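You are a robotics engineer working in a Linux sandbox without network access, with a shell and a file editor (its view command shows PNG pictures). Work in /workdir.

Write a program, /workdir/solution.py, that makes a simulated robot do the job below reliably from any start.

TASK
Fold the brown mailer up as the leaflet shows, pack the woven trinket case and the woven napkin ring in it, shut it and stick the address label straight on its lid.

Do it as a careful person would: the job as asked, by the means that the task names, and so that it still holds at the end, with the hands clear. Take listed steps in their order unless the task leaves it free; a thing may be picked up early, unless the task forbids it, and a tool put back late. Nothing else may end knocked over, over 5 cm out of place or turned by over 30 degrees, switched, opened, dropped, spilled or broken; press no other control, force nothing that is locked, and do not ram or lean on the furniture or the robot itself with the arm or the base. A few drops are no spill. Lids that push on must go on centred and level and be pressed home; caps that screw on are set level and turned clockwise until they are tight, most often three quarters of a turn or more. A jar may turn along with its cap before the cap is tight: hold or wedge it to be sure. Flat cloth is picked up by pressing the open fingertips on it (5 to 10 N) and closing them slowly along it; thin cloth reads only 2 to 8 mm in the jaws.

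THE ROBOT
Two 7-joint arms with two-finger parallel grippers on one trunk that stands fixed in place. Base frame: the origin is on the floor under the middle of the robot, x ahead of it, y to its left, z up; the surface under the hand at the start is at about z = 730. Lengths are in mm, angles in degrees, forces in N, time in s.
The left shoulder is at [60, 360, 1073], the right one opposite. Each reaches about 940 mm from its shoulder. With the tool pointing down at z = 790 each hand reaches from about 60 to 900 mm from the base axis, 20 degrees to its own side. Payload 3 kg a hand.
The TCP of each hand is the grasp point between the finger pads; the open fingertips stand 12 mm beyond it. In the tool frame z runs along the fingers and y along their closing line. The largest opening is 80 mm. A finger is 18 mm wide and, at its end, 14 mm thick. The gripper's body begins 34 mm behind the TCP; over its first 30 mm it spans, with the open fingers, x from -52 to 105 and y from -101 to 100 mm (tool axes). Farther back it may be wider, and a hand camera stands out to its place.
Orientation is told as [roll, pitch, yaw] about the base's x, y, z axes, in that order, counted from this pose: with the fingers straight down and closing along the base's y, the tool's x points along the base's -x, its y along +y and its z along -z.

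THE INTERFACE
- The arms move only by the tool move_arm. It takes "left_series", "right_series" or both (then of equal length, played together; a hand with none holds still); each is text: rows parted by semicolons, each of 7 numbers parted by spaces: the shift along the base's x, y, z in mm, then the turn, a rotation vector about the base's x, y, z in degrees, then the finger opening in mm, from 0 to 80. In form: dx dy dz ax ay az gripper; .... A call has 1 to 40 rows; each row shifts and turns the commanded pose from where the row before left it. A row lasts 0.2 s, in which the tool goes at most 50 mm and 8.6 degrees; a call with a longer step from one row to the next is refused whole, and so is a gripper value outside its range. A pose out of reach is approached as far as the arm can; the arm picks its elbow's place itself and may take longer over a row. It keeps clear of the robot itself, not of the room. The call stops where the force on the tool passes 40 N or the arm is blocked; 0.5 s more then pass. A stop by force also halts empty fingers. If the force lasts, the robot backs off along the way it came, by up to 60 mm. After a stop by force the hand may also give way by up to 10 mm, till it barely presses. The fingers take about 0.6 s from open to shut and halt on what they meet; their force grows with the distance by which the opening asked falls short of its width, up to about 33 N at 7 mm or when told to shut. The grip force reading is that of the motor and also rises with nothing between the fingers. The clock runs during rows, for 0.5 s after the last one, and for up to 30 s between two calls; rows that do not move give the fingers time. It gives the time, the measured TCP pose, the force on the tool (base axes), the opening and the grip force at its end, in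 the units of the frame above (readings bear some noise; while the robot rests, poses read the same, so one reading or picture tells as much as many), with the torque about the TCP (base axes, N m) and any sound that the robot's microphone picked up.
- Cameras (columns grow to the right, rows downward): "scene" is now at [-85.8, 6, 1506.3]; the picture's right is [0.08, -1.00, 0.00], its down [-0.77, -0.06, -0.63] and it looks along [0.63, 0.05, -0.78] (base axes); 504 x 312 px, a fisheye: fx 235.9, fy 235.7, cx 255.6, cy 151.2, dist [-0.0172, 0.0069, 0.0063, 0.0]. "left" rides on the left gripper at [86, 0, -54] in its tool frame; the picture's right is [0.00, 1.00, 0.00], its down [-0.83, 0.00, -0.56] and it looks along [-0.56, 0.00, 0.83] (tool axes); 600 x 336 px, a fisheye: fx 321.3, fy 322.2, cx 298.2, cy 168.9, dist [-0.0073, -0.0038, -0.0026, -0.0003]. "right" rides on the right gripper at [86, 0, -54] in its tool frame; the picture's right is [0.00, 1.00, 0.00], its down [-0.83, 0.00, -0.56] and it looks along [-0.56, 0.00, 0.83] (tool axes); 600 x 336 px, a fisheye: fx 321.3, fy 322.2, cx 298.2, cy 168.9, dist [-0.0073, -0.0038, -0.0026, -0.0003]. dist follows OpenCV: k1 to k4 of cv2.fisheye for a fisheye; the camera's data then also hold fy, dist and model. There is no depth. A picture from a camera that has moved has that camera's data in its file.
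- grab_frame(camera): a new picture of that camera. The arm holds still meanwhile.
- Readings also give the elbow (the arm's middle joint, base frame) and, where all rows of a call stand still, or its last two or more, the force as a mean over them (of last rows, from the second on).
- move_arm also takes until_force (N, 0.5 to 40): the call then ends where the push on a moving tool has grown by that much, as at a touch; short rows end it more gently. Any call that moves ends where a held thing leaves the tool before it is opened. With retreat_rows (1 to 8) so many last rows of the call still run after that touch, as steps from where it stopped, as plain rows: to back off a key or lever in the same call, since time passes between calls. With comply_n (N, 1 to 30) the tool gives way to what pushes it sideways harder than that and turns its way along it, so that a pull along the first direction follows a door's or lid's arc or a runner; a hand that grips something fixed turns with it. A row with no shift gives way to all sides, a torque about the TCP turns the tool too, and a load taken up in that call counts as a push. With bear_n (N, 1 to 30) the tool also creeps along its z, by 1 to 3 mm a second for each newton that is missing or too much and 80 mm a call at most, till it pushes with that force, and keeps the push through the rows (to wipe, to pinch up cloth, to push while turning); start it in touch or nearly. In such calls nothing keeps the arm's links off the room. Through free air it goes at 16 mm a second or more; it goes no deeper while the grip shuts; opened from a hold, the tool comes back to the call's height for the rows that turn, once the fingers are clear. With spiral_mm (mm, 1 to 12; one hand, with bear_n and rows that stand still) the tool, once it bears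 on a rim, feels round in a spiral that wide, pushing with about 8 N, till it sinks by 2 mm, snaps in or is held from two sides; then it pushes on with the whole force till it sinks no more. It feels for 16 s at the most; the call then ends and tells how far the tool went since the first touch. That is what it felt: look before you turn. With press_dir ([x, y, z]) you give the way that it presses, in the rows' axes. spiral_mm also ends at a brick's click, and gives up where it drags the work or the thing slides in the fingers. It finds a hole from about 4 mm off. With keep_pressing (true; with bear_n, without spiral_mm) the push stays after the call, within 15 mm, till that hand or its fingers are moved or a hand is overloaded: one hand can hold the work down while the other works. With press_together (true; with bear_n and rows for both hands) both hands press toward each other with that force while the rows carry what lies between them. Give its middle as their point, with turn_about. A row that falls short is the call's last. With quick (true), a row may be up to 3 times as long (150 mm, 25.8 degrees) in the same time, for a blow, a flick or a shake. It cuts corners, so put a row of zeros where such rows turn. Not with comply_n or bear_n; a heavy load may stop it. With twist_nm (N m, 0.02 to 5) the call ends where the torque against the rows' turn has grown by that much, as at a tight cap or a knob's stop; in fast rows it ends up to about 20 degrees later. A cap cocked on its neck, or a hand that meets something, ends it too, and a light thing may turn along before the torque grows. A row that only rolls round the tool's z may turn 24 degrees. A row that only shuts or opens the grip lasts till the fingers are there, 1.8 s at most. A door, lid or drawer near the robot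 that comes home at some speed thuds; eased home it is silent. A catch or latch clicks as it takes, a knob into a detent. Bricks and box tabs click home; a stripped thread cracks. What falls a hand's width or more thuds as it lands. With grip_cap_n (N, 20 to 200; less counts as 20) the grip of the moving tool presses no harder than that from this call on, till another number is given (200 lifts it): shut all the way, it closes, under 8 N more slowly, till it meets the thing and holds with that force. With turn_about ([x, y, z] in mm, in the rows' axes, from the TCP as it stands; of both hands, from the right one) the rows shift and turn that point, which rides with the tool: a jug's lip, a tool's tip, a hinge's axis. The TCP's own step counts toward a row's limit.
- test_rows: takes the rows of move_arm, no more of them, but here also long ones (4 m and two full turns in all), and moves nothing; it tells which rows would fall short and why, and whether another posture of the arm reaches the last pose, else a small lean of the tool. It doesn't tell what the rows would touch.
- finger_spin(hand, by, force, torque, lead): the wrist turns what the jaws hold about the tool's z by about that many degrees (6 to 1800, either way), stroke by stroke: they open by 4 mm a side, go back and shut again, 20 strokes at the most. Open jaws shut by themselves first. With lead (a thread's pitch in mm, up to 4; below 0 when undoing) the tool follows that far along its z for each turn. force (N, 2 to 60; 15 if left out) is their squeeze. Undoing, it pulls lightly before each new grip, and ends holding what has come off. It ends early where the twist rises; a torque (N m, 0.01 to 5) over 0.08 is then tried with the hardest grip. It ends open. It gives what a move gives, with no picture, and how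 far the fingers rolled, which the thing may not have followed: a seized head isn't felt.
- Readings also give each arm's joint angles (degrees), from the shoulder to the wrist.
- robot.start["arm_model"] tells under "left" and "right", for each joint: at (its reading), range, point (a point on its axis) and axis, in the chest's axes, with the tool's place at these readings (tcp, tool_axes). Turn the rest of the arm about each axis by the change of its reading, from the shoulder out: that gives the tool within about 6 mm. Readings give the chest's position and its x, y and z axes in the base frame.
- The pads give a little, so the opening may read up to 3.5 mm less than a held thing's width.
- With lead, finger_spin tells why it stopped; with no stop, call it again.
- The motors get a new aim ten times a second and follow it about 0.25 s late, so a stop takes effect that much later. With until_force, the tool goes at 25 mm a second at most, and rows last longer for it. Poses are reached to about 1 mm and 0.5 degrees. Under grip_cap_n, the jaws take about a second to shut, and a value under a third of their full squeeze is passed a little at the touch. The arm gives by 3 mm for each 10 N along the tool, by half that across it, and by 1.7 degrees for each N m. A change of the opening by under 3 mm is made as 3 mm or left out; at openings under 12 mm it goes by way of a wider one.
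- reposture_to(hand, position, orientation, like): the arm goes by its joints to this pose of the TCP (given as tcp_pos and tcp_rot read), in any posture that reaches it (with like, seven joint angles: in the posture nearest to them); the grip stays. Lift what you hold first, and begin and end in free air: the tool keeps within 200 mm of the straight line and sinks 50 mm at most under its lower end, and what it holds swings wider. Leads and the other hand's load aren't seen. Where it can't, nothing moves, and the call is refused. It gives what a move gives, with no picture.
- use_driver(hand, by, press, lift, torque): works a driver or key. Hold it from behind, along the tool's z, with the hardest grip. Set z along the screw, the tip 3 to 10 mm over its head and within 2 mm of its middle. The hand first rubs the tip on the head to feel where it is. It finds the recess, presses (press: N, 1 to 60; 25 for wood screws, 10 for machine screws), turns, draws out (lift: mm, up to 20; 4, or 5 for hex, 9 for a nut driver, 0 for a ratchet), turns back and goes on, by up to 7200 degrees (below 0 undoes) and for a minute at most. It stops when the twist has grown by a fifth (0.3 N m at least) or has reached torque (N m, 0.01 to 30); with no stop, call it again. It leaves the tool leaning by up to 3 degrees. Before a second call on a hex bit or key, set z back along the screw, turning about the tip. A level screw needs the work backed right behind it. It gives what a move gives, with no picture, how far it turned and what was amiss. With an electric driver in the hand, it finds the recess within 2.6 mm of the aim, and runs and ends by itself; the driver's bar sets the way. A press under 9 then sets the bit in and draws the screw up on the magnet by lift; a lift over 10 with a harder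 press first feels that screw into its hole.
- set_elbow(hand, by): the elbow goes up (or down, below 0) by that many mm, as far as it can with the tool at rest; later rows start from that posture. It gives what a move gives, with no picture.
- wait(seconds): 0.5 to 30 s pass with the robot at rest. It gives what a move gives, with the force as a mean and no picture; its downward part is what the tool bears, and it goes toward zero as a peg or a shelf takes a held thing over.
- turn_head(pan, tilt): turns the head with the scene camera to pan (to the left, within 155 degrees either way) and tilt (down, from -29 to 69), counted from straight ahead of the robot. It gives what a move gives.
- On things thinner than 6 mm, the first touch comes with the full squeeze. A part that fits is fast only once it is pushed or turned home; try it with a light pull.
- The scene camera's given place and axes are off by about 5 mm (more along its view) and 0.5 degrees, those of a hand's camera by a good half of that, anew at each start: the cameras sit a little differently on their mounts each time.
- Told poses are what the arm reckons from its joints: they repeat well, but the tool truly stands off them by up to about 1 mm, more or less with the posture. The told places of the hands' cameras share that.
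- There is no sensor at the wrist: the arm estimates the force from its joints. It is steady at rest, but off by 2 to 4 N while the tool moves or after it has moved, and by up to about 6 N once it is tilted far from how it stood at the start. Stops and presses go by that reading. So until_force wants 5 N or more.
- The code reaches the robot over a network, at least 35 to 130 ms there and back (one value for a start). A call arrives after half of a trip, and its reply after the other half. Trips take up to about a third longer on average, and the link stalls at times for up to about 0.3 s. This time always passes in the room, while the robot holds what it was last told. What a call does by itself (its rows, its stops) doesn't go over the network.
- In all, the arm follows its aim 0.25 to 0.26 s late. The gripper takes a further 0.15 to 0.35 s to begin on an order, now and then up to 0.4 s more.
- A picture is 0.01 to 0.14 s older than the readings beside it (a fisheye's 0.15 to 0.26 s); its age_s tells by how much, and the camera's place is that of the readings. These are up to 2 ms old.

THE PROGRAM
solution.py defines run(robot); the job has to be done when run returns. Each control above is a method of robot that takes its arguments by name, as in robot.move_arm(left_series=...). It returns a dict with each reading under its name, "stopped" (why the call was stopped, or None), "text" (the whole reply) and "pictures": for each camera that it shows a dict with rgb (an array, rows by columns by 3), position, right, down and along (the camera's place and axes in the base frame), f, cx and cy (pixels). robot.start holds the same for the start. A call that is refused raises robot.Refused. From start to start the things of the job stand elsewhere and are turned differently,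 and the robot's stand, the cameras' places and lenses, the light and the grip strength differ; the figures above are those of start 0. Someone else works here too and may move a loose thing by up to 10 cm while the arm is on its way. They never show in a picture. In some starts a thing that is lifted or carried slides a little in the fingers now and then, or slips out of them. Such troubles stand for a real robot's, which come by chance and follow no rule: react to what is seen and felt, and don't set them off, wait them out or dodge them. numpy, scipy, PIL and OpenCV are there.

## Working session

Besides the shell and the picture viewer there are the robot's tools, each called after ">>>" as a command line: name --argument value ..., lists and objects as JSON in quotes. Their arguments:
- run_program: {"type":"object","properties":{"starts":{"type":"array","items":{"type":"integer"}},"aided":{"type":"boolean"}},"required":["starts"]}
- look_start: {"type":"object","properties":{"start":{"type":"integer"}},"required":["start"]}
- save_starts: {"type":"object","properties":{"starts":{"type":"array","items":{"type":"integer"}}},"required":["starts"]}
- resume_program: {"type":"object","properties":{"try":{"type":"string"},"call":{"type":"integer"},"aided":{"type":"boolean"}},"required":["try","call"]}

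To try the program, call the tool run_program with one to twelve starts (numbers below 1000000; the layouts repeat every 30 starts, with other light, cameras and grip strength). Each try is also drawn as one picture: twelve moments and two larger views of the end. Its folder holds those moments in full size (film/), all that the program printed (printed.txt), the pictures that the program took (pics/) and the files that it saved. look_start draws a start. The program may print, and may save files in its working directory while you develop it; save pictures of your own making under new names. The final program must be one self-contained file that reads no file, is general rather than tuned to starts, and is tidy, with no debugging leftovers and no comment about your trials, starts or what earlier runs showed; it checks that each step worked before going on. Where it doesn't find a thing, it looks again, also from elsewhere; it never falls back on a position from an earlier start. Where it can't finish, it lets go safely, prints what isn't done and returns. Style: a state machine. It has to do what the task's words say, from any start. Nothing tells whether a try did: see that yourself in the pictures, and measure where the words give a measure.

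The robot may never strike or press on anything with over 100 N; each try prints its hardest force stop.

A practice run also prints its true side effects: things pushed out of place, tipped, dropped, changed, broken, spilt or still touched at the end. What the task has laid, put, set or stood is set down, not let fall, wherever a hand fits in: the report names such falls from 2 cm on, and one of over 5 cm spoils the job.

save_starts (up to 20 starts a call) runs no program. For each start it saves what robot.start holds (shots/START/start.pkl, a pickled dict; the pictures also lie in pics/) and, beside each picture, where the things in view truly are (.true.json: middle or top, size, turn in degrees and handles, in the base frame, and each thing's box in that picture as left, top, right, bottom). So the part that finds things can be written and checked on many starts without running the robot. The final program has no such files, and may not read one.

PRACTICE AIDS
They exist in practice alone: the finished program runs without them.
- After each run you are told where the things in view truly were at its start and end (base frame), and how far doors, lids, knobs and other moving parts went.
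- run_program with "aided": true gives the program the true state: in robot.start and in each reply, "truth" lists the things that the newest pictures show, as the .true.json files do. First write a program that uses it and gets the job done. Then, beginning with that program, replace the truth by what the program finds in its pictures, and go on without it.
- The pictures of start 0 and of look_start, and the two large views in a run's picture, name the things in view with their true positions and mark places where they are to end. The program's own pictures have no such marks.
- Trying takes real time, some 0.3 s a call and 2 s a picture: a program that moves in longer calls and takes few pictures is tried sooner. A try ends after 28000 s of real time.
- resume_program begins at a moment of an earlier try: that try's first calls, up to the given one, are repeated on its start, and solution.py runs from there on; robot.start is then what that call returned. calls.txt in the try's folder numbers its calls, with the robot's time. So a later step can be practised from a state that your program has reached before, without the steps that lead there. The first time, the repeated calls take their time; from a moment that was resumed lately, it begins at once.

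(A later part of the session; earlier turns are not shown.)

```bash
cd /workdir; for r in 029 034 040 041 042 049 054; do echo "== $r"; sed -n '/^def main/,$p' runs/${r}_start0/solution.py | cut -c1-120| head -20 | tr '\n' ';' | tr -s ' '; echo; done; cut -c1-175 runs/028_start0/log.txt | head -20; cut -c1-175 runs/029_start0/log.txt | head -20
```

```text
== 029
def main(b):; b.frame(); stageB(b,(490,-40,-90)); b.frame(); no=lambda t:0; backear(b,R,1,no); b.J(); frontear(b,R,1,no); b.pic('right'); b.pic('scene'); sidewall(b,R,1,lambda t:b.J() if t in('lift','r3') else 0); b.pic('right'); b.pic('scene');
== 034
def main(b):; b.frame(491.5,-39,-90); no=lambda t:0; b.g[L]=0; v0=-52.5; b.by(L,(0,0,-1.5)); backear(b,R,1,no); b.J(); frontear(b,R,1,no); takeover(b,R,1,no,v0); b.J(); b.pic('right'); b.go(L,at((-200,-20,130),side_hand(-1,0,20,0))); b.pic('scene'); b.S(''); backear(b,L,-1,no); b.J(); frontear(b,L,-1,no); b.J(); palmhold(b,L,-1,no,v0); b.J(); b.pic('left'); liftflap(b,R,1,no); sidewall(b,R,1,no); M=side_hand(1,-90); for w,g in((16,10),(13,10),(10,10),(10,0)):; b.go(R,at((89.9,-10,w),M,g=g),(None,),(None,),step=2); b.S('press %d %.1f'%(w,b.last['right_finger_gap'])); b.pic('right'); b.go(R,at((89.9,-10,18),M,g=30),(None,),(None,)); b.S('open'); b.by(R,(0,0,70)); b.S('up'); b.pic('right'); b.pic('left');
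== 040
def main(b):; b.frame(491.3,-39,-90); no=lambda t:0; b.g[R]=0; b.go(R,hold(1,w=36.5)); b.S('roll'); frontear(b,L,-1,no); pushback(b,L,-1,no); b.J(); liftflap(b,L,-1,no); sidewall(b,L,-1,no); b.J(); clickside(b,L,-1,no); b.by(L,(-80,0,20)); takeover(b,L,-1,no); liftflap(b,R,1,no); sidewall(b,R,1,no); b.J(); clickside(b,R,1,no); b.by(R,(80,0,20)); b.pic('scene'); b.S('end');
== 041
def main(b):; b.frame(491.8,-38.5,-90); no=lambda t:0; b.g[R]=0; b.g[L]=22; clickside(b,L,-1,no); b.by(L,(-80,0,20)); takeover(b,L,-1,no); liftflap(b,R,1,no); sidewall(b,R,1,no); b.J(); clickside(b,R,1,no,pre=True); b.by(R,(80,0,20)); b.pic('scene'); b.S('end');
== 042
def main(b):; b.frame(491.5,-37,-90); no=lambda t:0; b.g[L]=0; b.g[R]=38; h=R; s=1; M=side_hand(s,-90); def P(w,g,u=89.9,v=-10): return at((s*u,v,w),M,g=g); n='R'; def S(t):; a=[b.ang(k) for k in(n+'outer',n+'top',n+'inner','back','front')]; tab=93.3+57*cos(a[0])+6.8*cos(a[0]+a[1])+58.1*cos(sum(a[:3])); z=1.4+57*sin(a[0])+6.8*sin(a[0]+a[1])+58.1*sin(su; print(b.n,t,'gap %.1f %.1f'%(b.last[h+'_finger_gap'],b.last[h+'_grasp_force']),b.pos(h),b.force(h),a,'tab %.1f %; return 'click' in b.last['text']; MODE=0; if MODE==0:; b.go(R,*[P(19,0,86)]*5); S('shut'); for k in range(3):; g=b.last['right_finger_gap']; b.go(R,*[P(19+i*0.5,0,94.7-g/2+1) for i in range(6)]); S('up'); else:; b.go(R,*[P(18,24,86)]*3); S('24'); b.go(R,*[P(18,20,88)]*3); S('20');
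== 049
def main(b):; b.frame(491.5,-37,-89); no=lambda t:0; b.g[L]=0; b.by(R,(90,0,40)); wingin(b,R,1,no); b.by(R,(0,0,-2)); b.go(L,(None,None,40)); b.by(L,(-12,0,70)); b.by(L,(-110,0,70)); b.S('free'); wingin(b,L,-1,no); wingout(b,L,-1,no); b.go(L,at((-190,70,200),side_hand(-1,0,15,0))); tucksweep(b,L,-1,no); palmon(b,L,-1,no); wingout(b,R,1,no); b.go(R,at((220,20,170),side_hand(1,0,15,0))); shutlid(b,L,-1,no); b.by(L,(-150,0,30)); b.wait(5); b.pic('scene'); b.S('end');
== 054
def main(b):; b.frame(491.5,-37,-89); no=lambda t:0; b.g[R]=0; b.g[L]=44; tuckwedge(b,L,-1,no); wingout(b,R,1,no); wingback(b,R,1,no); b.go(R,at((220,20,170),side_hand(1,0,15,0))); shutlid(b,L,-1,no); b.by(L,(-150,0,30)); b.wait(15); b.pic('scene'); b.S('end');
   !! ['left hand out of reach, approached as far as the arm can: row 6 (row 6: joint 3, 6 at its end (1 is at the shoulder); short by 11.0 mm and 0.0 degrees)'] [-108.1  -33.
4 t10 held l[-65.6 -82.5  22.8] F[1 0 0] r[40.7 96.8 18. ] F[ 4  0 19] | 410 -30 732 -84 0  
   J [-108  -33  164  157   -1  -33  -26] [  -3   44   31  117    1   38 -146] elb [ 156  139 1293] [ 331 -331 1253]
5 t12 touch l[-64.9 -72.1  16.9] F[-2 -1 -1] r[40.7 97.  18. ] F[ 4  1 18] | 410 -30 732 -84 0  
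[ -61.  -110.9    6.8]
   !! ['left hand out of reach, approached as far as the arm can: row 1 (row 1: joint 3, 6 at its end (1 is at the shoulder); short by 8.0 mm and 1.0 degrees)'] [-109.5  -34.6
6 t13 30 l[-64.6 -72.3  18. ] F[-2  1 -1] r[40.7 97.  18. ] F[ 4  1 18] | 410 -30 732 -84 0  
   !! ['left hand out of reach, approached as far as the arm can: row 9 (row 9: joint 3 at its end (1 is at the shoulder); short by 7.0 mm and 0.0 degrees)'] [-130.1   -8.4  1
7 t15 70 l[-67.1  17.7 152.1] F[ 0 -1 -1] r[40.4 99.1 17.7] F[ 3  5 16] | 439 -24 776 -87 59  back=58 front=5.8
   !! ['left hand out of reach, approached as far as the arm can: row 1 (row 1: joint 3 at its end (1 is at the shoulder); short by 8.0 mm and 4.0 degrees)'] [-130.2   -8.5  1
8 t16 90 l[-66.8  17.2 151.3] F[ 0 -1 -1] r[40.4 99.  17.7] F[ 3  5 16] | 439 -24 776 -87 59  back=58 front=5.7
   J [-130   -8  165  153  -34   -8  -17] [  -3   44   31  117    1   38 -146] elb [ 157  278 1374] [ 331 -331 1253]
   !! off left [-66.8  17.2 151.3] [-78.8  31.8 153.2] [-134.2, -8.5, 166.5, 153.1, -34.3, -8.1, -17.5]
9 t17 pinch l[-78.8  31.8 153.2] F[17 -6  3] r[33.4 93.6 18.3] F[-12  -3  18] | 456 -12 783 -91 82  back=82 front=-9
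5.0
   !! ['left hand out of reach, approached as far as the arm can: row 1 (row 1: joint 3 at its end (1 is at the shoulder); short by 16.0 mm and 8.0 degrees)'] [-129.1   -8.5  
12 t21 120 l[-67.2  19.2 151.9] F[-1  0  0] r[281.2 151.2 162.8] F[-1  0  0] | 466 -23 787 -84 66  back=61 front=5.5
   !! ['left hand out of reach, approached as far as the arm can: row 1 (row 1: joint 3 at its end (1 is at the shoulder); short by 17.0 mm and 8.0 degrees)'] [-129.2   -8.5  
13 t22 140 l[-67.2  19.2 151.8] F[-1  0  0] r[281.3 151.3 162.7] F[-1  0  0] | 466 -23 787 -84 66  back=61 front=5.5
14 t28 hold l[-67.2  19.2 151.8] F[-1  0  0] r[281.3 151.3 162.7] F[-1  0  0] | 466 -23 787 -84 66  back=61 front=5.5
4 t10 held l[-66.7 -80.2  11.9] F[-1  1  1] r[40.4 97.  17.8] F[ 5 -2 20] | 410 -30 732 -84 0  
   J [ 32  28  18 141 -74  29  37] [  -3   44   30  117    1   39 -146] elb [ 231  223 1316] [ 331 -330 1253]
5 t11 touch l[-66.8 -70.6  12.3] F[-1  1  0] r[40.3 97.  17.8] F[ 5 -3 20] | 410 -30 732 -84 0  
6 t16 70 l[-70.2  48.9 164.3] F[-1 -2 -2] r[40. 98. 18.] F[ 4  0 20] | 448 -25 783 -85 73  back=71 front=4.7 lid=2.2
7 t17 90 l[-70.2  51.1 143.6] F[-1  0  0] r[39.9 97.9 17.7] F[ 4  0 20] | 448 -25 781 -85 73  back=73 front=3.9
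   J [ -5  14  40 141  -4  21 -46] [  -3   44   31  117    1   38 -146] elb [ 202  318 1364] [ 331 -330 1253]
8 t18 pinch l[-70.1  51.6 143.6] F[-1 -2  0] r[39.8 97.8 17.7] F[ 3  0 19] | 461 -24 783 -85 88  back=88 front=2.3
2.9
11 t25 140 l[-71.1 167.1  90.4] F[-3  3 10] r[282.7 100.3 182.3] F[ 0 -1  1] | 503 -19 768 -84 144  back=138 Louter=-2.1 lid=6.1
12 t31 hold l[-71.  166.9  90. ] F[-3  2 10] r[282.7 100.4 182.2] F[ 0 -1  2] | 503 -19 768 -84 145  back=139 LbackEar=-1.9 Louter=-2.1 lid=5.8
13 t34 82 l[-70.6  31.5 144. ] F[ 0  3 -1] r[282.7 100.6 182. ] F[0 0 0] | 455 -24 784 -84 82  back=81
14 t36 moved l[-70.4  31.7 145. ] F[ 1 -1 -1] r[260.6  49.5 182.3] F[-1  0  2] | 535 -39 785 -90 82  back=80
   J [  2  21  31 132 -18  19 -44] [ -21    6   26  138   11   41 -130] elb [ 236  310 1344] [ 172 -364 1380]
15 t40 flat l[-70.1 -50.9  40.5] F[-1 -1  6] r[260.3  49.5 182.4] F[ 0 -1  2] | 492 -39 731 -90 0  back=70 front=89
   J [  8  31  25 138 -24  10 -36] [ -21    6   26  138   11   41 -130] elb [ 278  291 1306] [ 172 -364 1380]
17 t43 be0 l[-68.9 -52.9  40.5] F[0 0 6] r[132.4  41.7  37.4] F[0 1 1] | 491 -39 731 -90 0  front=90 RbackEar=5.7
18 t45 be45 l[-69.1 -52.9  40.6] F[0 0 6] r[112.7  11.3  42.5] F[2 0 2] | 491 -39 732 -90 0  front=90 RbackEar=54
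19 t47 be90 l[-69.2 -52.8  40.5] F[-2  0  4] r[82.9  3.4 43.8] F[ 2 -1  2] | 492 -39 732 -90 0  back=76 front=90 RbackEar=105
20 t48 be110 l[-69.1 -52.8  40.5] F[0 0 4] r[70.3  6.2 43.7] F[ 1 -2  2] | 492 -39 731 -90 0  back=72 front=89 RbackEar=122
21 t49 be118 l[-69.1 -52.7  40.5] F[0 0 4] r[62.3 10.2 43.4] F[ 1 -4  4] | 493 -39 731 -89 0  back=69 front=89 RbackEar=134
```

```bash
cd /workdir; for r in 040 041 042; do echo "== $r"; cat runs/${r}_start0/log.txt | sed -E "s/ (L|R)(back|front)Ear=(8[5-9]|90)//g" | cut -c1-185 | grep -v "^   J"; done
```

```text
== 040
1 t110 roll l[-151.5   16.5   37.7] F[ 0  2 -2] r[ 70.3 -53.3  39.1] F[ 1 -2 15] | 492 -39 731 -90 0  front=86
3 t118 fe132 l[-72.3 -75.1  37.5] F[-2  2  0] r[ 70.3 -53.   38.8] F[2 0 9] | 492 -39 731 -90 0  back=63 front=86 LfrontEar=152
5 t126 out l[-139.8  -72.    41. ] F[1 1 0] r[ 69.9 -53.2  38.7] F[-1 -4 16] | 492 -39 732 -90 0  back=63 front=86
7 t129 astride l[-50.4 114.5 177.2] F[1 1 1] r[ 69.9 -53.1  38.6] F[-1 -2 14] | 492 -39 732 -90 0  back=63 front=86
8 t131 pushed l[-50.7   8.1 183. ] F[0 2 0] r[ 69.9 -53.2  38.6] F[-1 -2 14] | 492 -39 732 -90 0  back=92 front=86
9 t133 left l[-150.8   85.4  246.5] F[1 1 1] r[ 69.6 -53.2  38.4] F[ 0 -1 14] | 492 -39 732 -90 0  back=80 front=86
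11 t137 lift l[-244.   -13.5   19.2] F[-1  0 -1] r[ 75.4 -53.6  41.4] F[-3 -1 10] | 492 -40 745 -90 8  back=80 front=85 Router=9
12 t138 under l[-217.1  -13.5   19.5] F[-1  0  0] r[ 75.5 -53.6  41.4] F[-3  0 11] | 492 -40 745 -90 8  back=80 front=85 Router=9
13 t140 down l[-216.6  -13.4   19.7] F[-2  1 -1] r[ 70.5 -53.2  38.7] F[ 5 -1 12] | 492 -40 731 -90 0  back=79 front=85 Linner=5.0 Louter=8 Ltop=5.5
14 t144 up l[-113.7  -13.5  103.3] F[-2  1 -2] r[ 69.7 -53.5  38.5] F[ 3 -1 11] | 492 -39 732 -90 0  back=79 front=86 Linner=9 Louter=76 Ltop=19
16 t149 turned l[-230.7   -8.2   63.3] F[-4  3  0] r[ 69.2 -53.6  38.4] F[ 1 -1 14] | 492 -38 731 -90 0  back=79 front=86 Linner=7.7 Louter=30 Ltop=16
17 t152 vert l[-140.2   -9.3  107.7] F[-2  2 -2] r[ 69.3 -53.6  38.3] F[ 2 -2 15] | 492 -38 731 -90 0  front=86 Linner=7.2 Louter=73 Ltop=28
18 t154 r1 l[-99.6  -9.  104.1] F[-3  1  0] r[ 69.3 -53.5  38.3] F[ 1 -1 16] | 492 -39 732 -90 0  front=86 Linner=11 Louter=90 Ltop=37
19 t156 r2 l[-86.9  -8.1  77.1] F[-2  0  2] r[ 69.3 -53.5  38.3] F[2 2 7] | 492 -39 732 -90 0  back=79 front=86 LbackEar=91 Linner=30 Louter=90 Ltop=58
20 t157 r3 l[-83.3  -8.6  47.3] F[0 1 4] r[ 69.3 -53.5  38.3] F[ 1 -2 15] | 492 -39 731 -90 0  back=80 front=86 Linner=56 Louter=89 Ltop=70
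21 t159 r4 l[-84.5  -8.8  34.5] F[1 1 3] r[ 69.3 -53.5  38.3] F[ 1  0 11] | 492 -39 731 -90 0  back=80 front=86 Linner=77 Louter=88 Ltop=75
22 t160 r5 l[-86.6  -9.2  32.5] F[1 2 1] r[ 69.3 -53.5  38.2] F[ 0 -1 12] | 492 -38 731 -90 0  back=80 front=86 Linner=91 Louter=89 Ltop=74
23 shut gap 9.0 32.7 [-90.5  -8.1  31.9] [-2.3  1.3  0.9] [90.0, 68.1, 111.9, 80.8, 85.3] tab 87.0 2.8
   !! off left [-89.9 -10.   18.3] [-90.1  -8.1  31.7] [21.9, 31.4, 11.9, 129.6, -18.7, 20.6, 49.6]
24 press gap 9.0 33.0 [-90.1  -8.1  31.7] [-10.7  -6.7  34. ] [90.4, 68.1, 111.9, 81.0, 85.1] tab 87.0 2.8
   !! off left [-89.9 -10.   18.3] [-90.6  -8.1  31.8] [21.7, 31.3, 12.0, 129.7, -18.6, 20.5, 49.3]
25 ease gap 13.3 1.0 [-90.6  -8.1  31.8] [ 1.5 -0.7 -1.1] [89.9, 66.3, 111.2, 81.0, 85.3] tab 84.5 3.1
26 press gap 9.0 33.6 [-90.2  -8.   30.6] [-7.1 -5.8 28.3] [90.3, 67.0, 112.9, 81.1, 85.1] tab 86.9 2.9
27 ease gap 13.0 0.4 [-90.   -7.5  30. ] [0.2 0.9 0.1] [89.9, 64.9, 111.6, 81.1, 85.3] tab 83.6 3.3
28 press gap 9.0 33.2 [-90.6  -8.6  28.1] [-5.6 -3.6 24.8] [90.2, 67.0, 113.0, 81.1, 85.1] tab 87.0 2.9
29 ease gap 13.0 0.5 [-90.4  -7.8  28.3] [0.6 0.4 0.6] [89.8, 66.4, 110.8, 81.1, 85.3] tab 84.2 3.1
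30 press gap 9.0 33.5 [-90.5  -8.1  28.1] [-5.9 -3.3 24.8] [90.1, 68.2, 111.8, 81.1, 85.2] tab 87.0 2.8
31 ease gap 13.3 0.8 [-90.6  -7.4  28.3] [ 0.8  0.7 -0.5] [89.8, 66.7, 110.4, 81.1, 85.4] tab 84.1 3.1
32 more gap 13.3 1.3 [-90.6  -7.4  28.3] [0.7 0.5 0.3] [89.8, 66.7, 110.4, 81.1, 85.4] tab 84.1 3.1
33 open gap 30.2 0.3 [-90.4  -9.4  31.1] [ 1.4  1.8 -0.7] [89.0, 61.7, 103.0, 81.0, 85.4] tab 72.1 6.0
34 t183 up l[-90.8  -9.7 101.2] F[-1  0 -2] r[ 68.9 -53.5  37.8] F[ 0 -4 14] | 492 -38 732 -90 0  front=86 Linner=67 Louter=52 Ltop=39
   !! ['stopped in row 3 (left hand): the force on the tool passed its limit at 45 N (the readings are from after the stop); the commanded pose is now the measured one'] [ 15.2  24.   2
37 t190 ABORT l[-67.2 -53.6  72.3] F[-1  0  6] r[ 69.4 -52.7  37.9] F[ 1  0 -2] | 493 -39 732 -90 0  back=80 front=85 LbackEar=108 Linner=81 Louter=60 Ltop=37
aborted
== 041
   !! ['stopped in row 6 (left hand): the held thing left the tool; the commanded pose is now the measured one'] [ 21.2  31.4  12.3 130.  -18.4  19.9  49.1]
1 g9.5 gap 9.7 2.3 [-90.8  -9.2  30.8] [-0.3  2.   0.1] [90.0, 69.6, 110.1, 80.5, 85.2] tab 86.6 2.7
2 press gap 10.1 4.5 [-90.6  -8.2  26.9] [-5.7 -5.6 29. ] [89.8, 75.6, 103.5, 81.1, 85.0] tab 85.8 2.0
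   !! ['heard: click'] [ 22.1  32.1  11.4 129.7 -19.   19.   49.7]
3 press gap 10.4 4.9 [-90.4  -8.   26.4] [-5.2 -4.9 27.4] [89.6, 80.3, 98.9, 81.8, 85.2] tab 85.8 1.5
4 more gap 10.4 5.6 [-90.4  -7.7  26.2] [-4.7 -4.4 26. ] [89.5, 84.3, 94.9, 82.5, 85.8] tab 85.7 1.0
5 open gap 29.5 0.1 [-89.1  -8.6  25.6] [-0.8  2.6 10.6] [90.4, 88.3, 90.9, 88.2, 86.3] tab 85.7 0.5
6 t170 up l[-90.8 -11.4  90.3] F[-1  2 -1] r[ 69.1 -53.9  38.4] F[0 0 1] | 491 -38 732 -90 0  front=86 Linner=91 Louter=90 Ltop=88
11 t178 pinch 2.9 l[-71.2 -54.9  28.9] F[-2  1  5] r[ 68.8 -54.2  38.2] F[0 1 0] | 491 -37 732 -90 0  back=88 front=86 Linner=91 Louter=90 Ltop=88
13 t181 free l[-71.2 -54.8  29. ] F[1 2 4] r[ 80.6 -54.3 107.9] F[0 0 0] | 491 -37 732 -90 0  back=88 front=86 Linner=91 Louter=90 Ltop=88
15 t184 lift l[-77.2 -54.2  32.2] F[ 2 -1  2] r[243.9 -14.4  18.8] F[-1 -2  1] | 492 -34 746 -89 9  back=88 front=86 Linner=91 Louter=90 Ltop=88
16 t186 under l[-77.4 -54.1  32.2] F[2 0 1] r[216.5 -14.5  19.4] F[ 1 -2  2] | 492 -34 746 -89 9  back=88 front=86 Linner=91 Louter=90 Ltop=88
17 t188 down l[-72.4 -54.3  28.8] F[-4  2  5] r[216.8 -14.6  19.3] F[ 2 -2  2] | 492 -36 732 -89 0  back=88 front=86 Linner=91 Louter=90 Ltop=88 Rinner=3.7 Router=7.6 Rtop=4.3
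18 t192 up l[-72.2 -54.4  28.8] F[-3 -1  9] r[114.1 -14.6 103.1] F[ 2 -1  2] | 492 -36 732 -89 0  front=86 Linner=91 Louter=90 Ltop=88 Rinner=8 Router=73 Rtop=20
20 t197 turned l[-71.3 -54.3  29.2] F[0 0 5] r[230.6  -9.6  62.3] F[ 4 -1  3] | 492 -37 732 -89 0  back=88 front=86 Linner=91 Louter=90 Ltop=88 Rinner=5.3 Router=30 Rtop=14
21 t200 vert l[-71.4 -54.3  29.3] F[-1  0  6] r[140.1  -9.8 106.7] F[ 3 -1  0] | 492 -37 732 -89 0  front=87 Linner=91 Louter=90 Ltop=88 Rinner=7.1 Router=72 Rtop=28
22 t201 r1 l[-71.5 -54.2  29.3] F[-3 -1  6] r[100.2  -9.4 104.1] F[ 4 -1  1] | 492 -36 732 -89 0  front=87 Linner=91 Louter=90 Ltop=88 Rinner=10 Router=90 Rtop=36
23 t203 r2 l[-71.6 -54.3  29.2] F[1 0 4] r[ 86.5 -10.3  76.3] F[2 0 4] | 492 -36 732 -89 0  front=86 Linner=91 Louter=90 Ltop=88 Rinner=13 Router=90 Rtop=74
24 t205 r3 l[-71.4 -54.4  29.2] F[-2 -1  5] r[82.3 -9.6 47.8] F[1 1 5] | 492 -36 731 -89 0  front=86 Linner=91 Louter=90 Ltop=88 Rinner=26 Router=89 Rtop=98
25 t206 r4 l[-71.2 -54.6  29.1] F[ 0 -1  5] r[84.3 -9.9 34. ] F[-2  0  4] | 491 -37 732 -90 0  front=86 Linner=91 Louter=90 Ltop=88 Rinner=55 Router=89 Rtop=98
26 t207 r5 l[-69.8 -54.6  29.1] F[3 0 3] r[ 84.2 -10.3  33.3] F[-6 -2  5] | 491 -39 731 -90 0  front=86 Linner=91 Louter=90 Ltop=88 Rinner=63 Router=89 Rtop=98
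27 open gap 32.4 0.8 [85.9 -9.9 28.1] [-1.6 -1.6  3.2] [89.0, 98.0, 62.1, 88.4, 86.4] tab 66.8 3.3
28 prefold gap 32.4 0.7 [84.9 -9.5 25.5] [ 2.8 -9.9 29.5] [89.1, 97.8, 62.5, 88.5, 86.4] tab 67.0 3.2
29 22 gap 23.4 5.7 [ 83.7 -10.   26. ] [-8.  -2.5 11.2] [88.9, 90.8, 72.4, 88.5, 86.5] tab 69.7 3.1
30 g9.5 gap 21.2 32.8 [85.6 -9.8 26.3] [-8.4 -8.3 19.9] [88.8, 86.7, 78.4, 88.5, 86.4] tab 71.6 3.1
31 press gap 20.5 32.9 [86.1 -9.6 26.5] [ -7.2 -10.3  25.4] [88.8, 85.1, 80.9, 88.5, 86.2] tab 72.5 3.0
32 press gap 20.2 33.0 [86.  -9.8 26.4] [ -6.2 -11.3  28.1] [88.8, 84.5, 81.8, 88.5, 86.2] tab 72.8 3.0
33 press gap 20.2 33.3 [86.1 -9.7 26.5] [-7.7 -9.2 29.8] [88.8, 84.0, 82.5, 88.5, 86.1] tab 73.0 3.0
35 g10.0 gap 18.4 30.5 [88.2 -9.9 27. ] [-13.5  -9.   27.3] [88.9, 80.0, 88.6, 88.5, 86.1] tab 75.1 3.0
36 press gap 18.0 29.7 [88.2 -9.7 27.1] [-12.2  -9.2  28.4] [88.9, 79.4, 89.4, 88.5, 86.1] tab 75.4 3.0
37 press gap 18.0 29.3 [88.3 -9.6 27.2] [-10.8  -7.1  29.9] [88.9, 79.1, 90.0, 88.5, 86.1] tab 75.7 3.0
38 press gap 17.6 27.8 [88.4 -9.6 27.2] [-10.   -8.3  25.8] [88.9, 78.7, 90.5, 88.5, 86.1] tab 75.8 3.0
40 g9.0 gap 12.2 15.6 [ 90.8 -10.   27.9] [-7.8 -6.9 28.6] [89.6, 70.7, 105.2, 88.5, 86.1] tab 82.7 2.8
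41 press gap 12.2 15.8 [90.8 -9.6 27.9] [-6.6 -9.6 26.5] [89.6, 70.6, 105.3, 88.5, 86.1] tab 82.7 2.8
42 press gap 12.2 15.4 [91.1 -9.  27.8] [ -5.7 -10.3  29.3] [89.6, 70.6, 105.4, 88.5, 86.1] tab 82.8 2.8
43 press gap 11.9 15.0 [91.2 -8.8 27.8] [-6.3 -7.2 27.4] [89.6, 70.6, 105.4, 88.5, 86.1] tab 82.8 2.8
45 more gap 17.6 0.0 [90.6 -9.4 28. ] [-6.  -2.8 24.6] [89.6, 71.2, 106.3, 88.5, 86.1] tab 84.3 2.6
46 open gap 29.5 0.1 [ 90.3 -10.   28.1] [-4.1 -0.1 17.9] [89.7, 70.6, 108.0, 88.5, 86.1] tab 85.5 2.6
47 t248 up l[-70.7 -54.8  29. ] F[0 1 6] r[ 93.9 -13.3  90.6] F[ 1 -1  2] | 491 -38 732 -90 0  front=86 Linner=91 Louter=90 Ltop=88 Rinner=109 Router=90 Rtop=70
aborted
== 042
1 shut gap 9.0 32.4 [88.6 -8.9 34.3] [ 5.  -1.1  9.1] [90.4, 68.8, 111.2, None, 86.4] tab 87.0 2.7 [492.0, -36.0, 731.0]
2 up gap 9.0 33.0 [90.2 -9.3 34.4] [-3.4 -1.6  3.7] [90.0, 69.2, 110.9, None, 86.4] tab 87.0 2.7 [491.0, -37.0, 731.0]
3 up gap 9.0 33.1 [90.3 -9.4 34.4] [-3.5 -1.7  3.7] [90.0, 69.2, 110.9, None, 86.4] tab 87.0 2.7 [491.0, -37.0, 731.0]
4 up gap 9.0 33.1 [90.3 -9.4 34.4] [-3.6 -1.5  3.5] [90.0, 69.2, 110.9, None, 86.4] tab 87.0 2.7 [491.0, -37.0, 731.0]
5 18 gap 18.4 0.6 [90.1 -9.6 31.6] [-0.  -1.2  2.9] [89.4, 72.5, 101.1, None, 86.4] tab 80.4 2.8 [491.0, -37.0, 731.0]
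   !! ['stopped in row 2 (right hand): the held thing left the tool; the commanded pose is now the measured one'] [ 24.   26.8   3.7 138.4  -7.8  14.9  34.9]
6 9.5 gap 9.4 2.0 [90.4 -9.7 31.3] [-0.3  0.2  1.7] [89.8, 74.6, 105.6, None, 86.4] tab 86.9 2.1 [491.0, -37.0, 732.0]
   !! ['heard: click'] [ 24.6  27.8   3.  138.1  -8.2  13.8  35.2]
7 press gap 10.1 2.4 [90.2 -8.7 25.8] [ 4.4 -8.  26.9] [89.6, 91.8, 88.4, None, 86.8] tab 86.7 0.1 [491.0, -37.0, 732.0]
8 open gap 29.5 0.0 [89.8 -8.5 25.9] [ 1.4 -0.8 12.4] [89.5, 91.9, 87.4, None, 87.2] tab 85.8 0.1 [491.0, -37.0, 731.0]
9 t221 up l[-69.2 -54.4  29.1] F[-2  1 -2] r[ 90.3 -11.1  91.1] F[ 1 -1  0] | 491 -37 733 -89 1  front=88 Linner=91 Louter=90 Ltop=88 Rinner=87 Router=90 Rtop=92
```

```bash
cd /workdir; ls; ls fin dev; cat fin/p1.py
```

```text
dev
fin
pics
runs
shots
solution.py
start0
summ.py
dev:
L
X.pkl
cam.py
e1.py
e10.py
e11.py
e12.py
e13.py
e14.py
e15.py
e16.py
e17.py
e18.py
e19.py
e2.py
e20.py
e21.py
e22.py
e23.py
e24.py
e25.py
e26.py
e27.py
e28.py
e29.py
e3.py
e30.py
e31.py
e32.py
e33.py
e34.py
e35.py
e36.py
e37.py
e38.py
e39.py
e4.py
e40.py
e41.py
e42.py
e43.py
e44.py
e45.py
e46.py
e47.py
e48.py
e49.py
e5.py
e50.py
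e51.py
e52.py
e53.py
e6.py
e7.py
e8.py
e9.py
fit2.py
fitarm.py
ikt.py
kin.py
lab.txt
lib0.py
lib1.py
mont.py
o1
o2
r1.py
sB.py
sC.py
sD.py
sE.py
sim.py
t1.py
t2.py
t3.py
t4.py
t5.py
t6.py
t7.py
v1.py
v2.py

fin:
p1.py
p2.py
scene.pkl
t_col.py
t_lab.py
t_scene.py
"""Fold the mailer, pack the trinket case and the napkin ring, shut it and label it.

Places are mostly told in the mailer's own frame: the origin lies on the table under the
middle of its floor, u runs to its right, v toward its lid and w upward. Units are mm,
degrees and N. A side is +1 for the mailer's right and -1 for its left.
"""
import itertools
import math
import re
from collections import namedtuple

import cv2
import numpy as np
from scipy import ndimage
from scipy.spatial.transform import Rotation

LEFT, RIGHT = "left", "right"
HAND = {-1: LEFT, 1: RIGHT}
TABLE = 730.0
SQUARE = -90.0          # yaw of a frame whose v points straight away from the robot
U, V, W = np.eye(3)


class Trouble(Exception):
    """A step did not work out."""


# ---------------------------------------------------------------- geometry

def vec(*values):
    return np.array(values, float)


def sin(degrees):
    return math.sin(math.radians(degrees))


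def cos(degrees):
    return math.cos(math.radians(degrees))


def wrap(degrees):
    return (degrees + 180) % 360 - 180


def rot(axis, degrees):
    axis = np.asarray(axis, float)
    return Rotation.from_rotvec(axis / np.linalg.norm(axis) * degrees, degrees=True).as_matrix()


def grid(*axes):
    return np.array(list(itertools.product(*axes)), float)


class Frame:
    """A place and a turn on the table top."""

    def __init__(self, x, y, yaw):
        self.x, self.y, self.yaw = float(x), float(y), wrap(float(yaw))
        self.origin = vec(x, y, TABLE)
        self.axes = np.array([[cos(yaw), -sin(yaw), 0], [sin(yaw), cos(yaw), 0], [0, 0, 1]])

    def to_base(self, points):
        return np.asarray(points, float) @ self.axes.T + self.origin

    def to_local(self, points):
        return (np.asarray(points, float) - self.origin) @ self.axes

    def moved(self, du=0.0, dv=0.0, turn=0.0):
        return Frame(*self.to_base((du, dv, 0))[:2], self.yaw + turn)

    def offset(self, other):
        """The other frame's shift (u, v) and turn as seen from this one."""
        return vec(*self.to_local(other.origin)[:2], wrap(other.yaw - self.yaw))

    def near(self, other, distance, turn):
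        offset = self.offset(other)
        return np.hypot(*offset[:2]) <= distance and abs(offset[2]) <= turn


ROOM = Frame(0, 0, SQUARE)


# ---------------------------------------------------------------- shapes

def rectangle(u0, u1, v0, v1):
    return [(u0, v0), (u1, v0), (u1, v1), (u0, v1)]


def along_outline(corners, spacing):
    """Points along a closed outline, and the outline's direction at each."""
    corners = np.asarray(corners, float)
    points, directions = [], []
    for a, b in zip(corners, np.roll(corners, -1, 0)):
        length = np.linalg.norm(b - a)
        count = max(1, round(length / spacing))
        points += [a + (b - a) * (i + 0.5) / count for i in range(count)]
        directions += [(b - a) / length] * count
    return np.array(points), np.array(directions)


class Shape:
    """Flat faces that make up a thing; only the edges of the firm ones are measured."""

    def __init__(self, firm, loose=()):
        self.faces = []
        for face in [*firm, *loose]:
            face = np.asarray(face, float)
            steps = np.linspace(0, 1, 4, endpoint=False)[None, :, None]
            rim = face[:, None] + (np.roll(face, -1, 0) - face)[:, None] * steps
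            self.faces.append(rim.reshape(-1, 3))
        outlines = [along_outline(face, 5) for face in firm]
        self.points, self.directions = (np.vstack(part) for part in zip(*outlines))


def card(outline, place=lambda points: points):
    """The two faces of a panel of card, from its outline in the flat blank."""
    return [place(np.array([(u, v, w) for u, v in outline], float)) for w in (0, CARD)]


def hinged(point, axis, degrees):
    return lambda points: (points - point) @ rot(axis, degrees).T + point


def block(u, v, w0, w1):
    bottom, top = ([(*corner, w) for corner in rectangle(-u, u, -v, v)] for w in (w0, w1))
    return [bottom, top] + [[bottom[i - 1], bottom[i], top[i], top[i - 1]] for i in range(4)]


def both_sides(outline):
    return [[(side * u, v) for u, v in outline] for side in (1, -1)]


CARD = 2.8
WALL = 57.0
FRONT_HINGE, BACK_HINGE = vec(0, -51.5, 1.4), vec(0, 51.5, 1.4)
FRONT_EDGE = -108.5
SIDE_HINGE = 93.3
LID_V, LID_W, LID_DEPTH = 53.5, 58.4, 99.7
NOOK = vec(137.5, 53, 0)    # the inner corner between an ear and a side flap
EAR = [(90, 54), (137.5, 54), (137.5, 92), (112, 106.5), (90, 107)]
FLAP = [(93.3, -53), (150.3, -53), (150.3, -49), (212.7, -46), (212.7, 46), (150.3, 49),
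        (150.3, 53), (93.3, 53)]
WING = [(82, 110), (100, 120), (110, 128), (120, 140), (129, 154), (129, 184), (82, 201)]
TUCK = [(-77, 208.2), (77, 208.2), (77, 238), (71, 252), (57, 258), (-57, 258), (-71, 252),
        (-77, 238)]
FLOOR = [rectangle(-93.3, 93.3, -51.5, 51.5)]
LID = [rectangle(-82, 82, 108.5, 208.2), TUCK, *both_sides(WING)]
BACK = [rectangle(-90, 90, 51.5, 108.5), *both_sides(EAR)]
FRONT = [[(u, -v) for u, v in outline] for outline in BACK]


def cards(outlines, place=lambda points: points):
    return [face for outline in outlines for face in card(outline, place)]


BLANK = Shape(cards(FLOOR + both_sides(FLAP) + FRONT + BACK + LID))
UPRIGHT_LID = cards(LID, hinged(BACK_HINGE, U, 90))
RAISED = {side: Shape(cards([flap]), block(90, 53, 0, 59) + UPRIGHT_LID)
          for side, flap in zip((1, -1), both_sides(FLAP))}
TRAY = Shape(block(94.7, 52.9, 0, 59), UPRIGHT_LID)
PARCEL = Shape(block(94.7, 52.9, 0, 59))

LABEL_W = 75.0              # the label's height on its feeder
LABEL = Shape([[(u, v, LABEL_W) for u, v in rectangle(-30, 30, -40, 40)]])
FEEDER_V = 43.0             # the feeder's middle behind the label's

Thing = namedtuple("Thing", "name colour radius height")
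CASE = Thing("trinket case", "red", 28.0, 22.0)
RING = Thing("napkin ring", "green", 25.5, 21.0)
```

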